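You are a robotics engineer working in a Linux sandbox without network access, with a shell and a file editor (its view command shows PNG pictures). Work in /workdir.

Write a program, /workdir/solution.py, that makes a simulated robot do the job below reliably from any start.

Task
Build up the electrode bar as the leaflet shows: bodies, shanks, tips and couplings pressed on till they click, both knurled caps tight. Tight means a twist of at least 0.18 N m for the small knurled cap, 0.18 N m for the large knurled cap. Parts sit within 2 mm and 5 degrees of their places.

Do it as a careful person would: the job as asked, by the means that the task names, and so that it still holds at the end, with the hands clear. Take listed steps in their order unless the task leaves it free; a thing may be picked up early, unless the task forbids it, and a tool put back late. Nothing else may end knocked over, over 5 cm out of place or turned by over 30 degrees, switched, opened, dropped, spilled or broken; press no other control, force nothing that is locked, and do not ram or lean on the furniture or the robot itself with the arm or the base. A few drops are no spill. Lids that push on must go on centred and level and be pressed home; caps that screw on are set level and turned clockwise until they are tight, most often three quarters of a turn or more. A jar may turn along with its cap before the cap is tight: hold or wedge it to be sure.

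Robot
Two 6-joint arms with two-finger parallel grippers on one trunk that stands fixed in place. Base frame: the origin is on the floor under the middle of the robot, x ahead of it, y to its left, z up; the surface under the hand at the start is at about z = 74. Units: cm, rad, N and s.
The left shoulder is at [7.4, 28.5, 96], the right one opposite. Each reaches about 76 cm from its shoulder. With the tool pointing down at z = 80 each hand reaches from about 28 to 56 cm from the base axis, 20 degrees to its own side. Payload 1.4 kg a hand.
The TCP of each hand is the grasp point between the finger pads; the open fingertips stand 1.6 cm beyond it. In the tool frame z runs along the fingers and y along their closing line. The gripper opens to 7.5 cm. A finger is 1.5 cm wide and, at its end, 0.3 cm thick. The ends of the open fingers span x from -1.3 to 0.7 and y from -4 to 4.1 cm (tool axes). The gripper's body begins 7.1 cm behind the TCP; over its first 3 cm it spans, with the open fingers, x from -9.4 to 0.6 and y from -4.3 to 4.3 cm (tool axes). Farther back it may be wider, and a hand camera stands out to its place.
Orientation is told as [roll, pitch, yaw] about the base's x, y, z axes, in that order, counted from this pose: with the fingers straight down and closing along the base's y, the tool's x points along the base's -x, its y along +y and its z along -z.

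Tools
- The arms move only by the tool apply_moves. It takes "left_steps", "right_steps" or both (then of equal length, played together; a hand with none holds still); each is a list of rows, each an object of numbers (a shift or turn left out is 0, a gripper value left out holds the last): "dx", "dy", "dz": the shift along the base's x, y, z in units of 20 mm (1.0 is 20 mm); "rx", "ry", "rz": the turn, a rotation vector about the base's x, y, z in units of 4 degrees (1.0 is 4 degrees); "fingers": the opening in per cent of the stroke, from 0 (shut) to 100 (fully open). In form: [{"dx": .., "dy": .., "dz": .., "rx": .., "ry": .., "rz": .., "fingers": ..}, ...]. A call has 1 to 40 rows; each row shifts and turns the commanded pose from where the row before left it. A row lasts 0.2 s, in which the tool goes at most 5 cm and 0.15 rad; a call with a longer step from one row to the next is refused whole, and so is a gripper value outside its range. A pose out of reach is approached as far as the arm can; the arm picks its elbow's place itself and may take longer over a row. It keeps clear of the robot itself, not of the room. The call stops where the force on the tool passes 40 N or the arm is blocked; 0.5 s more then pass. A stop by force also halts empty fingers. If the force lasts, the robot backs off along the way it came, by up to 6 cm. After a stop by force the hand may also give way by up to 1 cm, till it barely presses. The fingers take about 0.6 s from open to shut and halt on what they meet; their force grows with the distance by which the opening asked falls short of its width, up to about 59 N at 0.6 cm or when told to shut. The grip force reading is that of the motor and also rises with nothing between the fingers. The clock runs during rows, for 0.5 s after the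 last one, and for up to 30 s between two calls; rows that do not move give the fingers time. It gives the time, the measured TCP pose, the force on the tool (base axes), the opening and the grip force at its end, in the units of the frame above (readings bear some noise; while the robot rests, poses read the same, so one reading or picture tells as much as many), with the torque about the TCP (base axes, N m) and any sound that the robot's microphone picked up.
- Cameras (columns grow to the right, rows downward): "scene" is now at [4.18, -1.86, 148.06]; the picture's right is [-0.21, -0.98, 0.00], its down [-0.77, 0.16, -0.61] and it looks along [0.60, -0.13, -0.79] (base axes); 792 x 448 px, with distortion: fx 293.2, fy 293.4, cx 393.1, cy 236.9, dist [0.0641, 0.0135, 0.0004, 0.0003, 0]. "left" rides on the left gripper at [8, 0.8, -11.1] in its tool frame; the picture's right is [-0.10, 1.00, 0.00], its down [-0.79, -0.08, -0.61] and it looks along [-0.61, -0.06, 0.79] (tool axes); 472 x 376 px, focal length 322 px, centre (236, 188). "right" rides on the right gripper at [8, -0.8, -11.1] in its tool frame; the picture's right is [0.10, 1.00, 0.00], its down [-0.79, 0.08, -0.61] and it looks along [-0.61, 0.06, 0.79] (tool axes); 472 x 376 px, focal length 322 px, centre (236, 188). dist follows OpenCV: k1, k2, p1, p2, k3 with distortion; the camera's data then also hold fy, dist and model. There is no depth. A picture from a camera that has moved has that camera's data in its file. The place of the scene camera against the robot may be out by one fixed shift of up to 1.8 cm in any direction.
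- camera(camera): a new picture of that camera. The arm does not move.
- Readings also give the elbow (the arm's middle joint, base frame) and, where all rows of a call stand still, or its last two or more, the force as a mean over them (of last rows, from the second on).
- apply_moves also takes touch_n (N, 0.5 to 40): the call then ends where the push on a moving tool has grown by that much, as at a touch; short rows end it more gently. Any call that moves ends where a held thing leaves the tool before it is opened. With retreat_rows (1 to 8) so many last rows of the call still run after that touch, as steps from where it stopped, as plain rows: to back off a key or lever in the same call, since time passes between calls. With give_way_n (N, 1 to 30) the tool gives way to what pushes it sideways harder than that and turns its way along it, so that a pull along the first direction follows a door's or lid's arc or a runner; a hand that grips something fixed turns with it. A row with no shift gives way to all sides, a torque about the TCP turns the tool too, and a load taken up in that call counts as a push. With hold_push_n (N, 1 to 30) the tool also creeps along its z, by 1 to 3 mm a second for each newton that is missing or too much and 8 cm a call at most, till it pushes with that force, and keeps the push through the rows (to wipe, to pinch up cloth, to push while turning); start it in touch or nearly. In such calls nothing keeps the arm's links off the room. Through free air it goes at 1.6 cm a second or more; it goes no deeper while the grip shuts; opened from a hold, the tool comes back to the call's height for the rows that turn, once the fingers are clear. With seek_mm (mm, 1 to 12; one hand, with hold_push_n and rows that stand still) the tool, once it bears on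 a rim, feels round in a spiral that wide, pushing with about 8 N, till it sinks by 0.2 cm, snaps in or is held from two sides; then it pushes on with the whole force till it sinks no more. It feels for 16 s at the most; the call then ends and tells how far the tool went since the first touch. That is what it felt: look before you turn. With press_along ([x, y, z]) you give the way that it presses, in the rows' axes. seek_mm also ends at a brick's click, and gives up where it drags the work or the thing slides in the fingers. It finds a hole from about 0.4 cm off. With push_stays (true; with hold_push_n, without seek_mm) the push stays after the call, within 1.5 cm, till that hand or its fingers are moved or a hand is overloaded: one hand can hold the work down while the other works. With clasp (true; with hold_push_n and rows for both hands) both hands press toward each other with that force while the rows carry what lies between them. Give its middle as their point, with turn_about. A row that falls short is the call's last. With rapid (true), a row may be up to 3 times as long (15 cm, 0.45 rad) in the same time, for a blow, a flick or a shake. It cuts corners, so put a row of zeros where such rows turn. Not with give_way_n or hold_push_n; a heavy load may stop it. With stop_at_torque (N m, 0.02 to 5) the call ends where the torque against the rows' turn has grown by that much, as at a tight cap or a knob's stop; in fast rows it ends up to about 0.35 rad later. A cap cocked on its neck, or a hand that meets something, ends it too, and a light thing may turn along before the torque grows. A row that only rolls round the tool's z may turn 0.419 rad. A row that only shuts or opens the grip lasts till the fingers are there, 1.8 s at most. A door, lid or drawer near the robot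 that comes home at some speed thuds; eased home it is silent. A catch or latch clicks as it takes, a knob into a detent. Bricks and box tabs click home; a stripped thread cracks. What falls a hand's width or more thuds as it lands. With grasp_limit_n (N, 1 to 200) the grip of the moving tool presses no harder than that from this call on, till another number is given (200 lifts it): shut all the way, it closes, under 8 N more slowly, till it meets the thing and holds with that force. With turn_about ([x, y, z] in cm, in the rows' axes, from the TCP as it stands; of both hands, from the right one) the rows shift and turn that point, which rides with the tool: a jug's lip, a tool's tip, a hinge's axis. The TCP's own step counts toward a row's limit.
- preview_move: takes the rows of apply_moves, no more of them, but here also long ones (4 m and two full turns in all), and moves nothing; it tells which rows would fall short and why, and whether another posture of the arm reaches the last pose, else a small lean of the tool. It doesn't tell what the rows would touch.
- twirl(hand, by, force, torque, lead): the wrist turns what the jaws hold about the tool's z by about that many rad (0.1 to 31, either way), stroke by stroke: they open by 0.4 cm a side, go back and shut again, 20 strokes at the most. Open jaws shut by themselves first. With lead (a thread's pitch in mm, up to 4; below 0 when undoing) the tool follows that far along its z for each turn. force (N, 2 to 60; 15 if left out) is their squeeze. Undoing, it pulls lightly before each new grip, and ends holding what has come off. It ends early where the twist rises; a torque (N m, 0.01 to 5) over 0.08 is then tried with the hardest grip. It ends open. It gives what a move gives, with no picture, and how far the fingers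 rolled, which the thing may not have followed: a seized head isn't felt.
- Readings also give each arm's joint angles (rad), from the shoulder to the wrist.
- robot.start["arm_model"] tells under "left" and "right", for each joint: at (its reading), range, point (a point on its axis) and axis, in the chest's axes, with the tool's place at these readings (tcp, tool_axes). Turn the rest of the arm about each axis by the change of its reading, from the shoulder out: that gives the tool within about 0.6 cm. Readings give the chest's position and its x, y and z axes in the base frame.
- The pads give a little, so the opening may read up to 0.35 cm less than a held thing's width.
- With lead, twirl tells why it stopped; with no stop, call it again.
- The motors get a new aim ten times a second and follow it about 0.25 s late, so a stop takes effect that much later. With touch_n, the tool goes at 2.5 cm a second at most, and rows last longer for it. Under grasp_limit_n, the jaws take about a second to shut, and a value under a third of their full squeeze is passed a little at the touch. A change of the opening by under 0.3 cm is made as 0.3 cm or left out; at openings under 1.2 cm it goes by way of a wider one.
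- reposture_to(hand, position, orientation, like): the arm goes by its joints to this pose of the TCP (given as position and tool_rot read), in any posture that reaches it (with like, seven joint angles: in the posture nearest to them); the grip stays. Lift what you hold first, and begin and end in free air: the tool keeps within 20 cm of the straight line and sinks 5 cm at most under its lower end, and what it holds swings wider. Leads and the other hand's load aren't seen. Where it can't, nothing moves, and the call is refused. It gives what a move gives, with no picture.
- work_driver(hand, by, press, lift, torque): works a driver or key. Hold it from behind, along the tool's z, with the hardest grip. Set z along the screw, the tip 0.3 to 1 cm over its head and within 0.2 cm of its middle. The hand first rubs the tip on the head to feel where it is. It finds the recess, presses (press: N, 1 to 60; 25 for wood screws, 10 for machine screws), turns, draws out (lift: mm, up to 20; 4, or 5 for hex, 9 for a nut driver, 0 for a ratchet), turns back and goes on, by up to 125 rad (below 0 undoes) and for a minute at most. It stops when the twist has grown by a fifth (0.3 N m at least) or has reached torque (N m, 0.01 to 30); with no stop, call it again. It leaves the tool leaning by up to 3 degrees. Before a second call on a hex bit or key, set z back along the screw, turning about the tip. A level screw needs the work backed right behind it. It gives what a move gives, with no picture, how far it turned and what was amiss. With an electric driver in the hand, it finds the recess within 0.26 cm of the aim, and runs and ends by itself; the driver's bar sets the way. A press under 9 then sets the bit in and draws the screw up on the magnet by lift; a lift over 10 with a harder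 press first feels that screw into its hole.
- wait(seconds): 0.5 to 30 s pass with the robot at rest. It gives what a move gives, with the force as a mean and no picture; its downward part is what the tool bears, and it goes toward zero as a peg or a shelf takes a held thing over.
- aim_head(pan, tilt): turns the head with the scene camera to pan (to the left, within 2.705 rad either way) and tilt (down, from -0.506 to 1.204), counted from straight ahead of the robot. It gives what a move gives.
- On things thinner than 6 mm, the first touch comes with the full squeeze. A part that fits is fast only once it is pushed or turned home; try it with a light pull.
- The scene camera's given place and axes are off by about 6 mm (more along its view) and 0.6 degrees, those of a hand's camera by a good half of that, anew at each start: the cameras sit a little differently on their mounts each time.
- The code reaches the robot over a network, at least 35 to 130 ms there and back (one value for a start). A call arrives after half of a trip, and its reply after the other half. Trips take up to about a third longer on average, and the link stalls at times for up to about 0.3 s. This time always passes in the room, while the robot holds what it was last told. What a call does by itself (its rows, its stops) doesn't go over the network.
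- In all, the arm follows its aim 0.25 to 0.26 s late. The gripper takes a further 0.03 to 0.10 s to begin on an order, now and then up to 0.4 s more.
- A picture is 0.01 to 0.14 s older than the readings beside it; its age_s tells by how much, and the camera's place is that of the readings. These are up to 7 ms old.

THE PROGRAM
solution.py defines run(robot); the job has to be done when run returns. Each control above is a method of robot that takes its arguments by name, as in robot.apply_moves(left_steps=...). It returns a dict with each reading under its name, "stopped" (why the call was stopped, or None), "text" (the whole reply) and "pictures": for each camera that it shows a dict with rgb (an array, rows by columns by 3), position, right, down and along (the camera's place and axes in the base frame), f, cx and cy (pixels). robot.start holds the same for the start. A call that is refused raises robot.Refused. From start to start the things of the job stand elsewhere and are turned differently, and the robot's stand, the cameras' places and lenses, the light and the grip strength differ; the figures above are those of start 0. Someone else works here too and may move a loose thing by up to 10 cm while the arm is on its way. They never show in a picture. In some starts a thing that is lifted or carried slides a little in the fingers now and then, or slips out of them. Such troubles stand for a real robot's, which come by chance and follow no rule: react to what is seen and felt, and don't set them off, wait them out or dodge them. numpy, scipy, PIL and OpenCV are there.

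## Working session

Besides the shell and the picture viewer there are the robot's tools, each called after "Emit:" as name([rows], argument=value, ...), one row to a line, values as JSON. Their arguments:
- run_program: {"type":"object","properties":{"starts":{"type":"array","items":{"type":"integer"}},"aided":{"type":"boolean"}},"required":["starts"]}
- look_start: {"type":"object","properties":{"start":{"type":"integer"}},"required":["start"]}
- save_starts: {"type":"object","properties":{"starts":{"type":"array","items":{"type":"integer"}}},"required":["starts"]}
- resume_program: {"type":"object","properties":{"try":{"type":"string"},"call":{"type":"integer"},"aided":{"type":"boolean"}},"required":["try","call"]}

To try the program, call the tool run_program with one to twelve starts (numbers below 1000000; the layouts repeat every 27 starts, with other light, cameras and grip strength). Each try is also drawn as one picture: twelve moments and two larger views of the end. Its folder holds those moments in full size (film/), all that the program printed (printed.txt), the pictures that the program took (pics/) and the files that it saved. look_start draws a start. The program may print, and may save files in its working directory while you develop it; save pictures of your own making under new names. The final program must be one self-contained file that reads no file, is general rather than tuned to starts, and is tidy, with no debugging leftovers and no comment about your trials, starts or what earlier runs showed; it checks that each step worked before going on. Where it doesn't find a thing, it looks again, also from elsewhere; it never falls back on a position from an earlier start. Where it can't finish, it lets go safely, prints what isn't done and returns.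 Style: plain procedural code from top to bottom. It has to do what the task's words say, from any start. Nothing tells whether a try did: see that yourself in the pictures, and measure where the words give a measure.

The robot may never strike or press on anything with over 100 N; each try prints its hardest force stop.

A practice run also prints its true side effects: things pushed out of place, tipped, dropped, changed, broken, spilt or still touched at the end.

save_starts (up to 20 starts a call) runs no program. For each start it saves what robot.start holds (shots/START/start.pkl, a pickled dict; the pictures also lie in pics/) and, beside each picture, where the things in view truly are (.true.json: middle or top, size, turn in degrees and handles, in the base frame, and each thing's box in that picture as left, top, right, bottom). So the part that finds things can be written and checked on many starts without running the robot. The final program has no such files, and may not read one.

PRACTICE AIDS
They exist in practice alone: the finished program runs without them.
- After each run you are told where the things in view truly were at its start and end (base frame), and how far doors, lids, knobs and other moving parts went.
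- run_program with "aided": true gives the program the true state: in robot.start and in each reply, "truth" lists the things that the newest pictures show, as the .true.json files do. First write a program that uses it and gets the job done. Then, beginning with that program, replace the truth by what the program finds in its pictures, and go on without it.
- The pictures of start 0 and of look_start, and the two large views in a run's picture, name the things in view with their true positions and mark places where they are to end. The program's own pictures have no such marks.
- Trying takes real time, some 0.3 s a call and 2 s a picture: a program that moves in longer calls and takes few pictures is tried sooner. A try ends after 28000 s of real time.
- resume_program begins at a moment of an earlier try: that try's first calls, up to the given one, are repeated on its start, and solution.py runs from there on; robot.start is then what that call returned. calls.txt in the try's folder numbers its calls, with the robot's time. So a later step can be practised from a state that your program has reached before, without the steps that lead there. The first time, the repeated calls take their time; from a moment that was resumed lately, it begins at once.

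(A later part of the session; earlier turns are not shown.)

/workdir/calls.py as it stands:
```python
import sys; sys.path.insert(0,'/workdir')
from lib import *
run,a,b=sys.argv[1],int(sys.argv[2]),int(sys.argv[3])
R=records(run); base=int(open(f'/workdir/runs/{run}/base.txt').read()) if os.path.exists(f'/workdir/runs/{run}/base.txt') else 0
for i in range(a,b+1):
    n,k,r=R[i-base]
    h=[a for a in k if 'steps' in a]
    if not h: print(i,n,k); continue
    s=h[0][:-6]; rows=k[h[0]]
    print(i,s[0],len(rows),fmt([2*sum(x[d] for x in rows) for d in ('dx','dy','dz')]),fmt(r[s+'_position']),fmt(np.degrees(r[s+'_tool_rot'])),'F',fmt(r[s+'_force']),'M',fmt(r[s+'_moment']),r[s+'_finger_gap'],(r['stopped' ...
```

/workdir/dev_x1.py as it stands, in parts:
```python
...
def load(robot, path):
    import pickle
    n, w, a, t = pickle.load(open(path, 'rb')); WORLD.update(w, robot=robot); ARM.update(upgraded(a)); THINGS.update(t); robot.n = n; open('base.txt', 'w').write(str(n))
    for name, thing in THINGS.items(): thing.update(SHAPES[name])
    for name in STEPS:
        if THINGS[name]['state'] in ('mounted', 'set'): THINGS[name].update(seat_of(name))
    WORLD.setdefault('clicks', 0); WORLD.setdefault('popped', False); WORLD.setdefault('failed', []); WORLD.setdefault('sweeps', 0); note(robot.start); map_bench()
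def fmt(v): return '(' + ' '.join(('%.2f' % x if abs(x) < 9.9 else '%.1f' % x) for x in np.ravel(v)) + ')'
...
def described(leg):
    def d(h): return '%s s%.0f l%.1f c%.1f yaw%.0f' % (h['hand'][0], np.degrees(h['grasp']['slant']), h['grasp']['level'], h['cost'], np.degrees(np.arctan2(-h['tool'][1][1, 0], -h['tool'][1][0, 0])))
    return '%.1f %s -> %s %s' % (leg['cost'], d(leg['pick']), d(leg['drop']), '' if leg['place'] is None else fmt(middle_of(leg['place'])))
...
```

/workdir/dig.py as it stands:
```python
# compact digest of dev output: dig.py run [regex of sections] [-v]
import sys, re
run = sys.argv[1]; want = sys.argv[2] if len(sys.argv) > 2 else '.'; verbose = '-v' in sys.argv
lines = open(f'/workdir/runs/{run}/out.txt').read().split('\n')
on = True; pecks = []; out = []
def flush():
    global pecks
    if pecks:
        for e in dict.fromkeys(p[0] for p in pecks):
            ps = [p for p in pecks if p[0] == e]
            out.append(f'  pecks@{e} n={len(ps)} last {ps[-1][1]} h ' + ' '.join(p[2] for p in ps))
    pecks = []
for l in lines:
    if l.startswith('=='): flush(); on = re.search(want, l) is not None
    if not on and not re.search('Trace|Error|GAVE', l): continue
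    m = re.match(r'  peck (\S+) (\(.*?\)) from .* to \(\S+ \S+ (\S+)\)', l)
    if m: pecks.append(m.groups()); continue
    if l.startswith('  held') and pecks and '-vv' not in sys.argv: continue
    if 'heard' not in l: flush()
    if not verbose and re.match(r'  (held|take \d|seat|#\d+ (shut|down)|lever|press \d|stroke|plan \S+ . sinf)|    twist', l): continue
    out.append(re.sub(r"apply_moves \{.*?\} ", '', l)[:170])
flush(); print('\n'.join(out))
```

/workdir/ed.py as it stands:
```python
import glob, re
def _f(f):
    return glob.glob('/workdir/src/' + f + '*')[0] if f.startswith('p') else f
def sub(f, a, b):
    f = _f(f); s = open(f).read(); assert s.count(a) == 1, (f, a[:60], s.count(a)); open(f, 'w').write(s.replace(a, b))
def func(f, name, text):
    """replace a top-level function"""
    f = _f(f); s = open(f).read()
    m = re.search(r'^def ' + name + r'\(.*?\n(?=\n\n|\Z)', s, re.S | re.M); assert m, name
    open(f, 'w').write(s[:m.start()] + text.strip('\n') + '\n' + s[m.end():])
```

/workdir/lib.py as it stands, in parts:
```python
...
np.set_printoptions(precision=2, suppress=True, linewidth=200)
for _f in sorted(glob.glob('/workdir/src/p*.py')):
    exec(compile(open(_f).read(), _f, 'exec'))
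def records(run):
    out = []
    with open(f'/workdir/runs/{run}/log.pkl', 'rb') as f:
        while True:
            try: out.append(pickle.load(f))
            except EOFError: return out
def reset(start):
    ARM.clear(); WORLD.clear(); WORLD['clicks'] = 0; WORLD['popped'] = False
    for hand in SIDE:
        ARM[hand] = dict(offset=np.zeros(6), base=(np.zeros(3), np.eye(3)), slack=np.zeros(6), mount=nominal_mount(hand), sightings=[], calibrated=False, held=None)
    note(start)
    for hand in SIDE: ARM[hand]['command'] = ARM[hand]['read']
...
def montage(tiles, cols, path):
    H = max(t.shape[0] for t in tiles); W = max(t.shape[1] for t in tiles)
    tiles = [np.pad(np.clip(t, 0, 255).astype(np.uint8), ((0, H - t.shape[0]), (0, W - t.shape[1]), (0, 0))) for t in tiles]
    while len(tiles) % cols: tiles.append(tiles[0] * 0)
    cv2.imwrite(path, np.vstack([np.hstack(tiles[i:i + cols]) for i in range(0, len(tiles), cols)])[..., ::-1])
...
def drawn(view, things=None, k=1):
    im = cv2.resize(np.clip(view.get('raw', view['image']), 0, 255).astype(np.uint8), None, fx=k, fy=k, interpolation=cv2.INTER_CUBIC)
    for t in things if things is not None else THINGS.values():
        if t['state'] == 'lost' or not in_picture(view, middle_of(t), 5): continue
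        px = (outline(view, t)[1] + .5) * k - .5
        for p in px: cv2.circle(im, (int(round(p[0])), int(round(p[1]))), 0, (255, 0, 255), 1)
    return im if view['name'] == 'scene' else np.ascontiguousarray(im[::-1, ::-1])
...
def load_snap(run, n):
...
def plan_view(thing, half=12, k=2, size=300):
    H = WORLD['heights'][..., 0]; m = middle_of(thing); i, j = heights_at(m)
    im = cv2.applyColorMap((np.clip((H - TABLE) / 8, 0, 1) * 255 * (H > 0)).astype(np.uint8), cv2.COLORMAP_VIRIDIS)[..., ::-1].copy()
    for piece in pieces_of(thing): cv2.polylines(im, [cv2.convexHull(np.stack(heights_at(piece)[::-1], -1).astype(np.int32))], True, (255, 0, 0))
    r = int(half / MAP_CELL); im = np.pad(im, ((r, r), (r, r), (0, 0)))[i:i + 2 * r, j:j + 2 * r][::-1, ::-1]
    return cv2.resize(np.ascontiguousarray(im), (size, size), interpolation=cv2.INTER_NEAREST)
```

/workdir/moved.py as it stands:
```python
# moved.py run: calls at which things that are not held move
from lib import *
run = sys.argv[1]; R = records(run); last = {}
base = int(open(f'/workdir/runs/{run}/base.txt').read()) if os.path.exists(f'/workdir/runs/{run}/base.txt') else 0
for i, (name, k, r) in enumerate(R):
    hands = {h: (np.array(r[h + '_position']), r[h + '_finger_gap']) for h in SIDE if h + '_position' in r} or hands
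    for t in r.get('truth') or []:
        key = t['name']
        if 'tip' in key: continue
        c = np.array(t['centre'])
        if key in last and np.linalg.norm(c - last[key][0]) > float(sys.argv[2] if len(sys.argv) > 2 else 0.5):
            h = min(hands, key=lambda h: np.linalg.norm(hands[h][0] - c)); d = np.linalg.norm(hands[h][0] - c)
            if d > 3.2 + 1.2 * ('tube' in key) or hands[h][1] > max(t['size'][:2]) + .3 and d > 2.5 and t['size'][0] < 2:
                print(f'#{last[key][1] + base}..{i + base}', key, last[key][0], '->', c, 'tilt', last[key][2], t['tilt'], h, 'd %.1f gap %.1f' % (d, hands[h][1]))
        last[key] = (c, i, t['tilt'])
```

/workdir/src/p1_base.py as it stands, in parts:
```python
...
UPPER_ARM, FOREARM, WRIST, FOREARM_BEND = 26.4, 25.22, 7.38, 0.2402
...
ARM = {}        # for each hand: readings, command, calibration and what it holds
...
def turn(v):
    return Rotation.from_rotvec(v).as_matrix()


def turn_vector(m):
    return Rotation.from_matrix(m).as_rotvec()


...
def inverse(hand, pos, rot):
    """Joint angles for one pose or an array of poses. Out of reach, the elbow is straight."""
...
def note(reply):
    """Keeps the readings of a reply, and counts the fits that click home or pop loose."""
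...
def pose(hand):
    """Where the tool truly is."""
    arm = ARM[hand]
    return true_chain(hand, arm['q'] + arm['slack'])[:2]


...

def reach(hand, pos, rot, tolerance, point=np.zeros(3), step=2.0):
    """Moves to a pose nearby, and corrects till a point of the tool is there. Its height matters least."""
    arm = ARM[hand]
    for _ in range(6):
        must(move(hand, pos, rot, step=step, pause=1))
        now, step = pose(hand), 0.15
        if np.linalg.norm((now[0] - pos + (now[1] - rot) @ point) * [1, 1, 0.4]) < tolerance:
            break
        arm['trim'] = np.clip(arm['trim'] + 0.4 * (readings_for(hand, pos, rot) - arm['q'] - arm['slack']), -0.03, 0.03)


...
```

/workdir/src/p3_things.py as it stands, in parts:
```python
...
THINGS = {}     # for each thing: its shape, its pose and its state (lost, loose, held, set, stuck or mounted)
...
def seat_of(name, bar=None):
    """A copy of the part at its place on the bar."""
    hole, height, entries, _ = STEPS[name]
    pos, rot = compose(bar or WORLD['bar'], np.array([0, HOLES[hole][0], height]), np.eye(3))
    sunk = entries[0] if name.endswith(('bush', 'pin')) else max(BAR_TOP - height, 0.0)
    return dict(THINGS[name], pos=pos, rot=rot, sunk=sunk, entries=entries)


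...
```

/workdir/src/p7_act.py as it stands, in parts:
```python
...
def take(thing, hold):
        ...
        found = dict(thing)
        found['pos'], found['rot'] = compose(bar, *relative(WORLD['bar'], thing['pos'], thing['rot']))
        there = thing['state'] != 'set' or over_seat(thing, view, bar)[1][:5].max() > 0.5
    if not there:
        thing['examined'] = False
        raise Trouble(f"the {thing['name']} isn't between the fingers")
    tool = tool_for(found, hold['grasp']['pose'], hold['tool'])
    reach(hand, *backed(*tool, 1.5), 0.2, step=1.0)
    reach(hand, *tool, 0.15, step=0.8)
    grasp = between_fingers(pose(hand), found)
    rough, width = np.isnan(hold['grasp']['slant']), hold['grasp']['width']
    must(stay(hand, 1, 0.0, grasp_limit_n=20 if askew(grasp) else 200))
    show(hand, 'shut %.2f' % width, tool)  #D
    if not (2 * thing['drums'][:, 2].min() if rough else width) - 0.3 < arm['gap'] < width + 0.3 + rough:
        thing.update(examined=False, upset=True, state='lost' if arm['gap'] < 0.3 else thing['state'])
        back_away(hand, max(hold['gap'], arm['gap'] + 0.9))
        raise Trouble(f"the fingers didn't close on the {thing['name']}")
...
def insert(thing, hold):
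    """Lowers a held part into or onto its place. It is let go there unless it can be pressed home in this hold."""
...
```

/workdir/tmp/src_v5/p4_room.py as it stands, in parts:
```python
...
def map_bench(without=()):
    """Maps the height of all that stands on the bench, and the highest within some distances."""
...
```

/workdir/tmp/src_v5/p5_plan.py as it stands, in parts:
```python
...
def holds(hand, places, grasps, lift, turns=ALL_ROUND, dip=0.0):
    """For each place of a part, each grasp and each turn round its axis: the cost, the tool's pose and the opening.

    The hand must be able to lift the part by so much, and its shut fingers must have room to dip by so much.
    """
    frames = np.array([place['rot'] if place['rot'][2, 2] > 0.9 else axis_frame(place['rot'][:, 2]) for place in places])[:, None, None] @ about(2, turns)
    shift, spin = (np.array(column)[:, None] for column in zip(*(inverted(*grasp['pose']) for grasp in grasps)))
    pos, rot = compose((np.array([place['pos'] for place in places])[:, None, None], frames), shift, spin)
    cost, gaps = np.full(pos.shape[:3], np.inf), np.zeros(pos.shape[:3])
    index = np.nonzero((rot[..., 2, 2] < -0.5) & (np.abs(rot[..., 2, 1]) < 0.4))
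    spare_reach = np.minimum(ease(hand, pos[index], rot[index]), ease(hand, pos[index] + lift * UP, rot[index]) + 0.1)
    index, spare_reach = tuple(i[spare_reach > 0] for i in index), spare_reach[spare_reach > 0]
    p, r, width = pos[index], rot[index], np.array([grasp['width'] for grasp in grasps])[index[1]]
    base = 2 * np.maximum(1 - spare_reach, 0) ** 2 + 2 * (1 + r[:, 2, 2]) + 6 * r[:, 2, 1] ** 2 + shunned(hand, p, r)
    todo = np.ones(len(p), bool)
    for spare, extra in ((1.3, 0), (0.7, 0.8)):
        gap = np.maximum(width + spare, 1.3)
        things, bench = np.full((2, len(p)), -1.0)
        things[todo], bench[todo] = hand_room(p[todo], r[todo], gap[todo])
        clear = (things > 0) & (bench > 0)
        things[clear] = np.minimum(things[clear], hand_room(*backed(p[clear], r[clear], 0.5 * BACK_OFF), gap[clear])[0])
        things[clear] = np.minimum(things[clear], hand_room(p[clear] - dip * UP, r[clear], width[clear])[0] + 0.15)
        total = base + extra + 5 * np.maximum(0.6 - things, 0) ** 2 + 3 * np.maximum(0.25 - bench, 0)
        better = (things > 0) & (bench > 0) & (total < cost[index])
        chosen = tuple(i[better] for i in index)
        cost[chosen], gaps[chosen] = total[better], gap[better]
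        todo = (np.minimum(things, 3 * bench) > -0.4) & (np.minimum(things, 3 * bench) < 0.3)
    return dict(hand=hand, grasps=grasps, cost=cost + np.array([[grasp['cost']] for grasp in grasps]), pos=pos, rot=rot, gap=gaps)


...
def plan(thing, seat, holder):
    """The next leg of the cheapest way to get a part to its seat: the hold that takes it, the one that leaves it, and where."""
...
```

```bash
cd /workdir; cat > tmp/e6.py <<'EOF'
import sys; sys.path.insert(0,'/workdir')
from ed import *
sub('p5', """    p, r, width = pos[index], rot[index], np.array([grasp['width'] for grasp in grasps])[index[1]]
""", """    p, r, width = pos[index], rot[index], np.array([grasp['width'] for grasp in grasps])[index[1]]
    leeway = np.array([0.6 * np.isinf(grasp['slant']) for grasp in grasps])[index[1]]
""")
sub('p5', """        clear = (things > 0) & (bench > 0)
""", """        scrape, bench = 3 * np.maximum(0.25 - bench, 0), bench + leeway
        clear = (things > 0) & (bench > 0)
""")
sub('p5', "+ 3 * np.maximum(0.25 - bench, 0)\n        better", "+ scrape\n        better")
sub('p5', """    The hand must be able to lift the part by so much, and its shut fingers must have room to dip by so much.
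""", """    The hand must be able to lift the part by so much, and its shut fingers must have room to dip by so much.
    In the grasp that it has now, the fingertips may meet the bench a little before the part does.
""")
sub('p1', '''def reach(hand, pos, rot, tolerance, point=np.zeros(3), step=2.0):
    """Moves to a pose nearby, and corrects till a point of the tool is there. Its height matters least."""''',
'''def reach(hand, pos, rot, tolerance, point=np.zeros(3), step=2.0, height=0.4):
    """Moves to a pose nearby, and corrects till a point of the tool is there. Its height matters by the given share."""''')
sub('p1', "* [1, 1, 0.4]) < tolerance", "* [1, 1, height]) < tolerance")
sub('p7', "reach(hand, *tool, 0.15, step=0.8)", "reach(hand, *tool, 0.16, step=0.8, height=0.7)")
EOF
python3 tmp/e6.py
python3 - <<'EOF'
import sys; sys.path.insert(0,'/workdir')
from lib import *
view,f=load_snap('033_start2',690); t=THINGS['long shank']; print(described(plan(t,seat_of('long shank'),'right')))
EOF
python3 dig.py 033_start7 'short shank' -v | sed -n 4,22p; python3 dig.py 033_start9 'short shank' -v | sed -n 4,60p
```

```text
4.8 r sinf l0.0 c0.1 yaw30 -> r sinf l0.0 c0.7 yaw90 (36.0 -24.0 75.1)
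== short shank t 1471.5
  examine (74.6 35.7 75.1) fit 0.97 seen 0.66 lead 0.31 T[0.38 -0.15 -0.04 t90/90] #947
  shifting left reach -0.07 room 0.25 grip 0.16 skew 49 width 2.6 (-29.7 40.5 30.7) (5.26 0.33 0.16)
  plan 9.8 l snan l5.3 c9.8 yaw-53 -> l s0 l4.5 cinf yaw-1 
  take 1.00 0.99 (0.12 0.17 -0.08) T[0.50 0.02 -0.12 t91/90] #950
   !! #954 t=1493.2 ['stopped in row 17 (left hand): the arm was blocked; the commanded pose is now the measured one']
  TROUBLE stopped in row 17 (left hand): the arm was blocked; the commanded pose is now the measured one 954
  shifting left reach -0.03 room -0.04 grip 0.25 skew 50 width 3.0 (-28.7 40.6 30.6) (5.26 -0.02 0.25)
  plan 14.5 l snan l5.3 c14.5 yaw-52 -> l s0 l4.5 cinf yaw-1 
   !! #955 t=1496.6 ['stopped in row 6 (left hand): the force on the tool passed its limit at 40 N (the readings are from after the stop); the commanded pose is now the m
  TROUBLE stopped in row 6 (left hand): the force on the tool passed its limit at 40 N (the readings are from after the stop); the commanded pose is now the measured one 
  shifting left reach -0.04 room 0.06 grip 0.30 skew 48 width 2.8 (-33.1 41.2 29.1) (5.22 0.18 0.30)
  plan 15.0 l snan l5.2 c15.0 yaw-56 -> l s0 l4.5 cinf yaw-1 
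  take failed 0.12643678160919541 #958
  TROUBLE the short shank isn't between the fingers 958
  resync (-0.88 3.99 -1.07 2.02 -2.42 -2.78)
  examine (74.6 35.7 75.1) fit 0.06 seen 0.87 lead 0.06 T[-2.72 -0.05 -0.04 t90/90] #963
  examine (77.9 36.0 75.1) fit 0.83 seen 1.00 lead 0.17 T[0.55 0.20 -0.03 t90/90] #966
  shifting left reach -0.06 room -0.66 grip 0.10 skew 47 width 3.4 (-33.2 53.6 31.6) (5.22 -0.35 0.10)
== short shank t 1244.1
  examine (68.0 2.21 75.1) fit 0.80 seen 0.90 lead 0.16 T[0.21 0.41 -0.03 t90/90] #807
  shifting left reach 0.55 room 0.14 grip 0.33 skew 2 width 1.7 (-73.4 52.6 18.3) (5.24 0.16 0.33)
  shifting right reach 0.41 room 0.24 grip 0.30 skew 41 width 3.2 (61.7 53.6 -13.1) (4.88 0.20 0.30)
  plan 3.5 l snan l5.2 c3.5 yaw-96 -> l s0 l4.5 cinf yaw0 
  take 1.00 0.80 (-0.26 -0.20 0.07) T[-0.05 0.22 0.04 t91/90] #813
  #822 shut 1.74 err (0.59 -0.17 0.76) 1.5deg gap 1.2
   !! #823 t=1285.5 ['stopped in row 5 (left hand): the held thing left the tool; the commanded pose is now the measured one']
  TROUBLE stopped in row 5 (left hand): the held thing left the tool; the commanded pose is now the measured one 823
  examine (71.2 2.09 75.1) fit 0.84 seen 0.46 lead 0.20 T[0.17 0.39 -0.03 t90/90] #830
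  shifting left reach 0.24 room 0.02 grip 0.18 skew 12 width 2.1 (-74.5 51.6 37.4) (1.19 0.32 0.18)
  shifting right reach 0.19 room 0.05 grip 0.15 skew 17 width 2.5 (70.4 52.9 -28.4) (2.73 0.35 0.15)
  plan 8.1 r snan l2.7 c8.1 yaw103 -> l s0 l4.5 cinf yaw0 
  take 0.92 0.84 (-0.21 -0.12 0.16) T[-0.05 0.27 0.13 t90/90] #833
  #837 shut 2.45 err (0.00 0.24 0.38) 0.5deg gap 2.1
   !! #838 t=1314.9 ['stopped in row 3 (right hand): the held thing left the tool; the commanded pose is now the measured one']
  TROUBLE stopped in row 3 (right hand): the held thing left the tool; the commanded pose is now the measured one 838
  examine (71.6 2.26 75.1) fit 0.89 seen 0.41 lead 0.21 T[0.19 0.26 -0.02 t90/90] #849
  shifting left reach 0.30 room 0.03 grip 0.15 skew 17 width 2.1 (-69.5 51.2 38.3) (0.95 0.34 0.15)
  shifting right reach 0.40 room 0.00 grip 0.20 skew 2 width 1.6 (85.7 51.5 -37.8) (0.50 0.30 0.26)
  plan 9.3 l snan l1.0 c9.3 yaw-107 -> l s0 l4.5 cinf yaw0 
  take 0.97 0.94 (-0.42 0.37 0.20) T[-0.23 0.63 0.18 t90/90] #853
   !! #857 t=1359.7 ['stopped in row 1 (left hand): the held thing left the tool; the commanded pose is now the measured one']
  TROUBLE stopped in row 1 (left hand): the held thing left the tool; the commanded pose is now the measured one 857
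  shifting left reach 0.10 room 0.00 grip 0.15 skew 36 width 2.3 (217.8 -19.0 40.1) (5.26 -0.53 0.15)
  shifting right reach 0.38 room 0.01 grip 0.21 skew 0 width 1.6 (87.8 49.2 -38.9) (0.53 0.28 0.21)
  plan 9.4 r snan l0.5 c9.4 yaw124 -> l s0 l4.5 cinf yaw0 
   !! #858 t=1362.1 ['stopped in row 1 (left hand): the held thing left the tool; the commanded pose is now the measured one']
  TROUBLE stopped in row 1 (left hand): the held thing left the tool; the commanded pose is now the measured one 858
  shifting left reach 0.24 room -0.00 grip 0.13 skew 0 width 1.4 (88.1 0.72 -45.8) (5.26 0.36 0.13)
  shifting right reach 0.41 room 0.03 grip 0.18 skew 0 width 1.6 (87.9 49.7 -39.6) (0.79 0.32 0.19)
  plan 9.4 r snan l0.8 c9.4 yaw125 -> l s0 l4.5 cinf yaw0 
  take 0.84 0.55 (-0.12 0.88 0.02) T[-0.24 1.24 -0.00 t90/90] #863
  #872 shut 1.57 err (-0.71 -0.15 -0.13) 0.2deg gap 0.0
  TROUBLE the fingers didn't close on the short shank 875
  resync (-0.08 -1.11 3.05 -2.61 -0.12 -0.09)
  examine (71.9 2.32 75.1) fit 0.87 seen 0.47 lead 0.23 T[0.26 0.22 -0.03 t90/90] #923
  shifting left reach 0.49 room 0.02 grip 0.19 skew 38 width 2.3 (42.8 37.6 -42.2) (5.25 0.30 0.19)
  shifting right reach 0.27 room 0.01 grip 0.17 skew 26 width 2.3 (66.1 52.4 -36.8) (4.76 0.32 0.17)
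  plan 9.7 r snan l4.8 c9.7 yaw104 -> l s0 l4.5 cinf yaw0 
  take 0.92 0.85 (-0.30 -0.08 0.16) T[-0.04 0.14 0.13 t90/90] #926
  #930 shut 2.30 err (0.32 0.32 0.82) 1.6deg gap 0.0
  TROUBLE the fingers didn't close on the short shank 933
  examine (72.5 2.12 75.1) fit 0.76 seen 0.43 lead 0.13 T[0.41 0.22 -0.03 t90/90] #941
  shifting left reach 0.04 room 0.00 grip 0.22 skew 36 width 2.3 (35.1 51.5 -38.1) (5.26 0.28 0.28)
  shifting right reach 0.38 room 0.03 grip 0.18 skew 0 width 1.6 (83.4 50.5 -39.3) (0.57 0.32 0.19)
  plan 10.7 l snan l5.3 c10.7 yaw73 -> l s0 l4.5 cinf yaw0 
  take 0.91 0.93 (-0.82 -0.04 0.17) T[-0.41 0.18 0.14 t91/90] #950
   !! #958 t=1545.3 ['stopped in row 1 (left hand): the held thing left the tool; the commanded pose is now the measured one']
  TROUBLE stopped in row 1 (left hand): the held thing left the tool; the commanded pose is now the measured one 958
  shifting left reach 0.38 room 0.00 grip 0.15 skew 32 width 2.2 (37.2 42.8 -43.8) (5.26 0.33 0.15)
  shifting right reach -0.19 room -0.04 grip 0.10 skew 0 width 1.6 (-96.3 -27.4 38.4) (0.53 -0.49 0.10)
  plan 12.5 r snan l0.5 c12.5 yaw-78 -> l s0 l4.5 cinf yaw0 
  take failed 0.10294117647058823 #962
  TROUBLE the short shank isn't between the fingers 962
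  examine (72.5 2.12 75.1) fit 0.12 seen 0.36 lead 0.03 T[1.51 0.02 -0.03 t90/90] #965
  examine (72.5 2.12 75.1) fit 0.08 seen 0.44 lead 0.00 T[1.51 0.02 -0.03 t90/90] #968
```

```bash
cd /workdir; cat > tmp/far.py <<'EOF'
import sys; sys.path.insert(0,'/workdir')
from lib import *
tiles=[]
for run,ns in (('7',(947,950)),('9',(807,813))):
    for n in ns:
        view,f=load_snap('033_start'+run,n); tiles.append(drawn(view,[f]))
    map_bench([f['name']]); tiles.append(plan_view(f,half=22,size=376))
montage(tiles,3,'tmp/m.png')
EOF
python3 tmp/far.py; python3 calls.py 033_start9 813 823 | cut -c1-250;  python3 calls.py 033_start7 950 955 | cut -c1-250; python3 moved.py 033_start9 | grep "short c" | head -5;  python3 moved.py 033_start7 | grep -E "short c|black" | head -5
```

```text
813 camera {'camera': 'left'}
814 l 3 (0.40 -1.63 -1.73) (66.3 5.71 76.0) (26.2 -49.7 -93.1) F (4.90 -0.90 -1.10) M (0.01 0.08 -0.04) 2.52 
815 l 4 (0.28 0.32 0.91) (66.4 5.98 76.0) (26.2 -49.7 -92.8) F (4.00 -0.70 -0.80) M (0.00 -0.01 -0.02) 2.52 
816 l 3 (0.42 -1.32 -1.51) (67.1 4.84 75.5) (26.6 -49.5 -93.1) F (-3.10 1.20 1.10) M (-0.04 0.00 0.01) 2.52 
817 l 3 (0.23 -0.10 0.88) (67.2 4.75 75.8) (26.9 -49.5 -93.3) F (0.00 -0.30 -0.40) M (0.00 -0.02 -0.06) 2.52 
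818 l 5 (0.15 0.07 0.24) (67.3 4.74 75.9) (27.2 -49.7 -93.4) F (-4.20 1.80 0.60) M (-0.04 -0.05 0.01) 2.52 
819 l 6 (0.07 -0.02 0.14) (67.4 4.68 76.0) (28.0 -49.7 -94.0) F (3.60 -1.90 -1.40) M (0.01 0.03 -0.03) 2.52 
820 l 7 (-0.24 0.19 -0.41) (67.2 4.82 75.9) (27.2 -49.6 -93.7) F (-0.40 -0.90 -0.30) M (0.00 0.02 -0.02) 2.52 
821 l 6 (0.24 0.09 0.25) (67.3 4.87 75.9) (27.0 -49.5 -93.1) F (-4.20 1.10 0.20) M (0.00 0.03 0.04) 2.52 
822 l 1 (0.00 0.00 0.00) (67.5 4.84 76.2) (28.3 -49.7 -94.1) F (1.40 -0.80 0.50) M (-0.02 -0.02 0.00) 1.2 
823 l 5 (0.98 -0.54 3.98) (68.1 4.52 79.4) (31.0 -50.1 -96.3) F (0.40 1.00 -1.20) M (0.04 0.02 0.02) 0.0 stopped in row 5 (left hand): 
950 camera {'camera': 'left'}
951 l 4 (1.59 0.08 -1.48) (72.9 33.3 76.3) (34.5 -31.2 -46.5) F (-12.9 0.80 1.70) M (0.00 -0.04 -0.03) 3.39 
952 l 3 (1.02 0.37 -1.00) (72.8 33.4 72.6) (31.8 -29.1 -45.1) F (1.30 0.00 -1.50) M (0.09 0.08 0.01) 3.39 
953 l 23 (0.35 0.00 0.88) (74.5 33.4 77.7) (35.8 -32.3 -47.1) F (-1.90 0.20 3.10) M (0.02 -0.05 0.04) 3.39 
954 l 17 (-0.86 0.00 -2.02) (73.9 33.5 75.0) (34.1 -31.3 -46.4) F (-1.20 -0.40 1.90) M (-0.01 -0.13 0.00) 3.39 stopped in row 17 (left hand):
955 l 6 (-2.64 -0.03 2.51) (73.2 33.2 83.8) (41.0 -37.5 -51.3) F (-4.10 -0.70 3.70) M (-0.07 0.03 -0.07) 3.78 stopped in row 6 (left hand): 
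#816..817 short copper shank [68.2  1.9 75.1] -> [68.8  2.  75.1] tilt 90 90 left d 3.2 gap 2.5
#822..823 short copper shank [68.8  1.8 75.1] -> [71.   1.7 75.1] tilt 90 90 left d 5.9 gap 0.0
#980..981 short copper shank [71.   2.1 75.1] -> [73.   1.4 75.1] tilt 90 90 left d 3.6 gap 0.0
#954..955 short copper shank [74.2 35.9 75.1] -> [72.7 35.9 75.1] tilt 90 90 left d 9.1 gap 3.8
#955..956 short copper shank [72.7 35.9 75.1] -> [75.7 35.8 75.1] tilt 90 90 left d 5.3 gap 3.8
#956..957 short copper shank [75.7 35.8 75.1] -> [77.3 35.8 75.1] tilt 90 90 left d 6.7 gap 3.8
```

View /workdir/tmp/m.png

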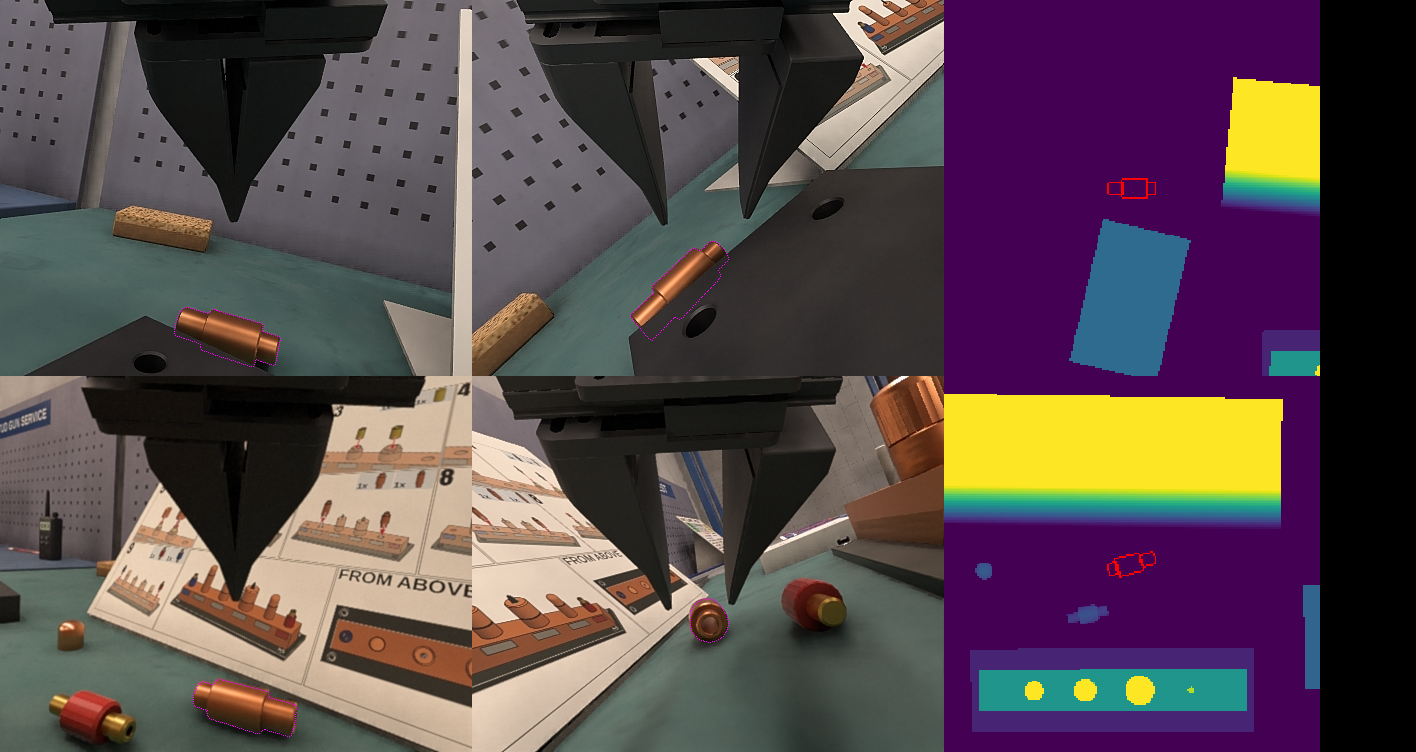

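```bash
cd /workdir; cat > tmp/jt.py <<'EOF'
import sys; sys.path.insert(0,'/workdir')
from lib import *
def trace(run,n0,n1):
    view,f=load_snap(run,n0); h=view['name']; R=records(run); cmd=ARM[h]['command']
    print('q',fmt(np.degrees(ARM[h]['q'])),'cmd-q',fmt(np.degrees(inverse(h,*cmd)-ARM[h]['q'])))
    for i in range(n0+1,n1+1):
        name,k,r=R[i]
        if name!='apply_moves': continue
        for row in k[h+'_steps']:
            cmd=(cmd[0]+2*np.array([row['dx'],row['dy'],row['dz']]),turn(np.radians(4*np.array([row['rx'],row['ry'],row['rz']])))@cmd[1])
        q0=ARM[h]['q']; note(r); q=ARM[h]['q']
        print(i,'dq',fmt(np.degrees(q-q0)),'cmd-q',fmt(np.degrees(inverse(h,*cmd)-q)),'cmd-pos',fmt(cmd[0]-ARM[h]['read'][0]),'bend %.0f'%np.degrees(q[2]-FOREARM_BEND),fmt(pose(h)[0]), r['stopped'] or '')
trace('033_start9',813,822); trace('033_start7',950,954); trace('033_start9',926,930)
EOF
python3 tmp/jt.py | cut -c1-200; python3 - <<'EOF'
import sys; sys.path.insert(0,'/workdir')
from lib import *
R=records('033_start7'); print(R[952][2]['text'][:700]); print(R[953][2]['text'][:300]); print(R[954][2]['text'][:300])
EOF
```

```text
q (14.1 69.3 56.5 11.3 53.1 -53.7) cmd-q (0.52 -1.75 2.97 -1.10 1.15 0.66)
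814 dq (1.87 2.98 -2.21 -3.00 2.21 3.60) cmd-q (0.37 -1.10 2.54 -1.11 1.13 0.62) cmd-pos (-0.53 0.01 -0.29) bend 41 (65.9 6.07 76.5) 
815 dq (-0.22 -0.26 0.57 -0.38 0.09 0.11) cmd-q (0.30 -2.04 2.57 -0.81 1.23 0.57) cmd-pos (-0.28 0.06 0.63) bend 41 (65.8 6.10 76.5) 
816 dq (0.95 3.80 -6.57 2.23 0.81 0.58) cmd-q (0.48 -0.99 2.46 -0.95 1.04 0.68) cmd-pos (-0.59 -0.13 -0.39) bend 35 (66.6 5.19 76.0) 
817 dq (0.07 -0.02 -0.43 0.24 0.12 0.06) cmd-q (0.45 -1.98 3.39 -1.58 1.00 0.67) cmd-pos (-0.47 -0.14 0.25) bend 34 (66.7 5.10 76.3) 
818 dq (-0.02 -0.13 0.16 -0.39 0.01 0.21) cmd-q (0.34 -2.01 3.23 -1.39 0.86 0.41) cmd-pos (-0.41 -0.06 0.36) bend 34 (66.8 5.07 76.4) 
819 dq (0.07 -0.21 0.50 -0.79 0.16 -0.01) cmd-q (0.29 -1.91 2.73 -0.64 0.70 -0.06) cmd-pos (-0.42 -0.02 0.41) bend 35 (66.9 5.04 76.5) 
820 dq (-0.16 0.07 -0.23 0.87 -0.39 -0.35) cmd-q (0.25 -1.71 2.97 -0.94 0.67 0.23) cmd-pos (-0.50 0.03 0.11) bend 35 (66.7 5.03 76.4) 
821 dq (0.03 0.00 0.01 0.00 0.36 0.29) cmd-q (0.22 -1.91 2.96 -1.32 0.95 0.52) cmd-pos (-0.28 0.08 0.40) bend 35 (66.7 5.08 76.3) 
822 dq (-0.04 -0.12 0.08 -0.81 0.01 -0.03) cmd-q (0.25 -1.79 2.88 -0.50 0.94 0.55) cmd-pos (-0.55 0.11 0.11) bend 35 (67.0 5.01 76.6) 
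q (0.50 69.8 52.8 12.2 93.1 -38.7) cmd-q (0.06 0.71 -0.78 0.09 0.02 -0.32)
951 dq (0.25 9.10 -15.2 6.37 2.01 0.71) cmd-q (0.19 0.78 -0.90 0.22 0.16 0.30) cmd-pos (0.04 -0.19 -0.32) bend 24 (72.7 33.7 77.3) 
952 dq (-0.17 12.3 -18.4 9.29 -0.16 0.03) cmd-q (-0.13 0.76 -5.39 1.58 -0.42 0.02) cmd-pos (1.20 0.02 2.40) bend 5 (72.6 33.7 73.5) 
953 dq (0.06 -4.67 0.58 -0.62 0.17 -0.02) cmd-q (-0.21 3.89 -4.25 1.02 -0.64 -0.04) cmd-pos (-0.14 0.07 -1.83) bend 6 (74.2 33.7 78.7) 
954 dq (-0.21 2.85 -0.75 -0.37 -0.44 -0.11) cmd-q (-0.01 2.62 -3.50 2.21 -0.27 0.07) cmd-pos (-0.43 -0.06 -1.16) bend 5 (73.7 33.7 76.0) stopped in row 17 (left hand): the arm was blocked; the command
q (27.6 71.7 59.4 -13.6 80.0 -52.8) cmd-q (0.05 0.51 0.41 -0.40 -0.02 0.07)
927 dq (1.20 5.23 -9.35 3.95 2.30 1.00) cmd-q (0.24 0.71 -0.26 0.04 0.18 0.16) cmd-pos (-0.23 0.16 -0.68) bend 36 (69.5 2.58 77.2) 
928 dq (0.35 5.46 -9.59 3.98 0.37 0.15) cmd-q (0.15 1.42 -1.86 1.07 -0.01 0.06) cmd-pos (-0.10 0.16 -0.69) bend 27 (70.3 3.42 76.5) 
929 dq (-0.10 0.91 -1.81 1.05 -0.36 -0.29) cmd-q (0.00 0.90 -0.70 0.39 -0.39 -0.05) cmd-pos (-0.15 0.04 -0.70) bend 25 (70.4 3.54 76.4) 
930 dq (0.01 -0.14 -0.04 -1.14 -0.51 -0.14) cmd-q (-0.01 1.04 -0.66 1.53 0.13 0.09) cmd-pos (-0.37 -0.26 -1.32) bend 25 (70.7 3.84 77.0) 
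time: 1483.5
left_position: [72.77, 33.42, 72.59]
left_tool_rot: [0.555, -0.508, -0.787]
left_force: [1.3, 0.0, -1.5]
left_moment: [0.09, 0.08, 0.01]
left_finger_gap: 3.39
left_grasp_force: 0.0
left_joint angles: [0.01, 1.63, 0.0, 0.255, 0.527, 1.656, -0.661]
left_elbow: [34.39, 29.69, 94.5]
right_position: [20.83, -48.83, 99.65]
right_tool_rot: [0.007, -0.04, -0.616]
right_force: [-0.9, 0.5, -0.1]
right_moment: [-0.02, 0.02, -0.01]
right_finger_gap: 4.65
right_grasp_force: 0.1
right_joint angles: [-0.869, 0.007, 0.0, 1.749, 1.351, 1.553, -0.253]
right_elbow: [7.4, -31.61, 122.4]
left joints allow a turn about the tool's z of: [1.396, 0.0]
chest position: [0.0, -0.01, 96.0]
chest axes: [[1.0
time: 1488.7
left_position: [74.46, 33.38, 77.7]
left_tool_rot: [0.625, -0.564, -0.822]
left_force: [-1.9, 0.2, 3.1]
left_moment: [0.02, -0.05, 0.04]
left_finger_gap: 3.39
left_grasp_force: 0.0
left_joint angles: [0.012, 1.548, 0.0, 0.265, 0.517, 1.66, -0.663]
left_elbow: [34.39, 29.69, 96.59]
right
time: 1493.2
left_position: [73.89, 33.51, 75.01]
left_tool_rot: [0.596, -0.546, -0.81]
left_force: [-1.2, -0.4, 1.9]
left_moment: [-0.01, -0.13, 0.0]
left_finger_gap: 3.39
left_grasp_force: 0.0
left_joint angles: [0.009, 1.585, 0.0, 0.278, 0.497, 1.651, -0.663]
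left_elbow: [34.39, 29.8, 95.61]
righ
```

```bash
cd /workdir; cat > tmp/desync.py <<'EOF'
import sys; sys.path.insert(0,'/workdir')
from lib import *
out=[]
for d in sorted(glob.glob('runs/%s_start*'%sys.argv[1])):
    run=os.path.basename(d); R=records(run); reset(R[0][2]); cmd={h:ARM[h]['read'] for h in ARM}; hist={h:[] for h in ARM}; last={h:None for h in ARM}; s=''; off={h:np.zeros(6) for h in ARM}
    for i,(name,k,r) in enumerate(R[1:],1):
        q0={h:ARM[h]['q'] for h in ARM}; note(r)
        if name!='apply_moves': continue
        h='left' if 'left_steps' in k else 'right'; c0=cmd[h]
        for row in k[h+'_steps']:
            cmd[h]=(cmd[h][0]+2*np.array([row['dx'],row['dy'],row['dz']]),turn(np.radians(4*np.array([row['rx'],row['ry'],row['rz']])))@cmd[h][1])
        if r['stopped'] or 'out of reach' in r['text']:
            cmd[h]=ARM[h]['read']; hist[h].append((i,'S' if r['stopped'] else 'R',None)); continue
        if np.linalg.norm(cmd[h][0]-c0[0])>6 and ARM[h]['gap']>=0:
            e=np.r_[cmd[h][0]-ARM[h]['read'][0],np.degrees(turn_vector(cmd[h][1]@ARM[h]['read'][1].T))]
            hist[h].append((i,'t',e)); out.append((run,i,np.degrees(ARM[h]['q'][2]-FOREARM_BEND),*np.degrees(inverse(h,*cmd[h])-ARM[h]['q'])))
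    for h in ARM:
        seg=[]; s=''
        for i,kind,e in hist[h]+[(0,'E',None)]:
            if kind=='t': seg.append(e)
            else:
                if len(seg)>2: s+=' n%d%s'%(len(seg),fmt(np.median(seg,0)))
                seg=[]; s+=' %s%d'%(kind,i) if kind!='E' else ''
        print(run[9:],h[0],s[:330])
pickle.dump(out,open('tmp/desync.pkl','wb'))
EOF
python3 tmp/desync.py 033
```

```text
0 l  n32(-0.13 0.01 -0.02 0.03 0.20 -0.04)
0 r  n33(0.01 -0.01 -0.06 -0.11 0.00 -0.05) S515 S636 n3(0.09 0.07 0.02 0.38 0.30 -0.64) S709 n4(0.16 -0.04 -0.37 -0.14 -0.21 -0.21) S785 n3(-0.06 -0.17 -0.13 0.11 0.17 0.27) S803 n21(0.05 0.12 -0.22 -0.09 0.16 -0.09)
12 l  n24(0.00 0.03 -0.03 -0.07 0.13 0.15) S715 n8(-0.64 -2.46 -0.33 -0.33 0.06 -2.63) S876 S877 n9(-0.05 -0.22 0.32 -0.10 -0.18 -0.27)
12 r  n28(-0.03 0.04 0.02 0.01 -0.05 0.09) S464 S591 n5(-0.07 0.07 0.09 0.19 -0.31 -0.36) S752 n3(-0.16 -0.03 -0.12 -0.28 -0.06 0.16) S815 S836 S856 n17(0.62 0.15 1.18 -0.35 -0.29 -0.09)
13 l  n24(-0.05 -0.00 -0.03 -0.02 -0.03 -0.19) S437 n24(0.14 -0.22 0.06 -0.38 -0.51 -0.50) S1052 n6(-0.05 0.02 0.06 -0.00 0.10 -0.00)
13 r  n37(0.01 0.00 -0.07 0.01 -0.05 -0.18) S561 n16(0.04 0.12 0.11 0.24 -0.09 -0.31)
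14 l  n57(-0.00 -0.08 -0.07 -0.13 0.03 0.04) S1168 n4(0.41 -0.40 1.36 1.79 -1.06 0.04)
14 r  n68(-0.04 -0.00 -0.16 -0.00 -0.07 0.01) S714 S828 n25(-0.11 0.12 -0.10 0.07 0.28 -0.89)
15 l  n21(-0.07 -0.11 -0.10 -0.05 -0.03 0.05) S649
15 r  n63(-0.05 0.29 -0.19 0.39 -0.06 1.38)
16 l  n23(0.06 -0.22 -0.16 -0.03 0.06 0.10)
16 r  n25(0.05 -0.05 -0.01 -0.02 -0.07 -0.06) S396 S531 n28(-0.13 0.16 -0.11 0.38 -0.01 -0.43)
17 l  n104(-0.09 0.02 -0.04 -0.05 -0.05 0.08)
17 r  n82(-0.20 -0.20 0.45 0.26 0.06 -0.75)
2 l  n17(0.01 -0.15 -0.10 -0.16 0.13 0.02)
2 r  n30(-0.05 -0.09 -0.05 -0.09 -0.02 0.05) S488 S608 n5(-0.09 -0.03 0.03 -0.03 0.10 -0.35)
4 l  n27(-0.06 0.06 -0.02 -0.18 0.05 -0.00) R980 n9(0.20 0.19 0.38 -0.19 -0.15 -0.08) S1178 n109(0.49 0.10 0.86 0.79 1.19 -0.18)
4 r  n29(-0.06 -0.05 0.06 0.02 -0.14 -0.12) S511 S644 n92(-0.10 0.12 0.01 -0.10 -0.11 -0.55)
6 l  n37(-0.14 -0.12 0.13 0.01 0.00 0.12)
6 r  n31(-0.02 -0.02 -0.02 -0.03 -0.06 -0.06) S477 n3(0.21 -0.07 0.03 -0.32 -0.48 -0.70) S602 n27(0.06 0.16 0.06 0.05 0.09 -0.42)
7 l  n15(0.06 -0.05 -0.09 0.06 0.03 0.08) S128 n26(0.74 -0.48 0.33 -0.61 -0.88 -0.17) S954 S955 n3(1.21 -0.24 3.65 0.93 -1.34 0.10)
7 r  n25(0.03 0.07 -0.03 0.23 -0.09 -0.15) S656 S793
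9 l  n25(0.00 -0.08 0.13 -0.17 0.07 0.12) S517 n12(0.17 -0.22 0.17 -0.13 -0.13 -0.03) S823 n5(-0.13 -0.04 0.18 -0.01 0.01 -0.02) S857 S858 n18(0.19 -0.12 0.55 0.30 -0.01 0.05) S958 n4(0.03 -0.13 0.17 -0.38 -0.18 0.15)
9 r  n31(-0.05 0.02 0.07 0.13 -0.04 -0.20) S680 n5(-0.02 -0.02 -0.12 0.36 -0.29 -0.59) S838 n14(-0.09 0.16 -0.32 0.14 -0.03 -0.20)
```

```bash
cd /workdir; python3 - <<'EOF'
import pickle,numpy as np
np.set_printoptions(precision=2,suppress=True,linewidth=200)
out=pickle.load(open('tmp/desync.pkl','rb'))
E=np.array([o[2:] for o in out if o[1]<400 and not o[0].endswith(('7','15'))])
for lo,hi in ((0,35),(35,50),(50,80),(80,180)):
    e=E[(E[:,0]>lo)&(E[:,0]<=hi),1:]; print(lo,hi,len(e),'mean',e.mean(0),'p50',np.percentile(abs(e),50,axis=0),'p90',np.percentile(abs(e),90,axis=0),'p98',np.percentile(abs(e),98,axis=0))
for o in out:
    if o[0].endswith('15') and o[1]>90 and o[1]<260: print(o[1],np.array(o[2:]))
EOF
```

```text
0 35 48 mean [ 0.02  0.37 -0.2   0.17 -0.07  0.06] p50 [0.12 0.57 0.87 0.55 0.21 0.25] p90 [0.3  1.08 2.04 1.27 0.41 0.53] p98 [0.39 2.28 3.12 2.37 0.56 0.65]
35 50 96 mean [-0.    0.17 -0.16  0.02  0.06  0.01] p50 [0.14 0.35 0.52 0.31 0.21 0.23] p90 [0.34 0.94 1.32 0.87 0.51 0.45] p98 [0.38 1.46 1.87 1.32 1.25 0.63]
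50 80 137 mean [-0.02  0.05 -0.01 -0.06  0.05  0.  ] p50 [0.14 0.34 0.36 0.27 0.22 0.21] p90 [0.29 0.75 0.92 0.67 0.48 0.46] p98 [0.44 0.94 1.29 0.94 1.11 0.55]
80 180 170 mean [-0.13 -0.17  0.11 -0.05 -0.07 -0.06] p50 [0.21 0.31 0.33 0.26 0.23 0.22] p90 [0.48 0.69 0.79 0.68 0.48 0.56] p98 [0.64 0.86 1.06 1.67 0.85 0.91]
126 [27.64 -0.01  0.22  1.17 -0.    0.2   0.08]
130 [84.68 -0.25 -0.59  0.44  0.09 -0.11 -0.31]
131 [72.02  0.19  0.12 -0.47  0.17  0.24  0.46]
155 [79.57  0.07  0.42 -0.18 -0.07 -0.16  0.05]
166 [74.91  0.04 -0.92  1.39 -1.72 -0.67 -1.16]
178 [63.43  0.04 -1.28  1.88 -2.07 -0.81 -0.93]
200 [77.74 -0.16 -0.6   0.67 -3.98 -1.01 -1.9 ]
248 [35.36 -0.2   0.69  0.25  0.68 -0.76 -1.36]
252 [62.97 -0.42  1.04 -0.42 -0.11 -2.   -1.8 ]
255 [86.57 -0.64 -0.99  1.18 -0.03 -1.23 -1.95]
256 [84.03 -0.11  0.47  0.06 -0.62  0.35 -0.06]
```

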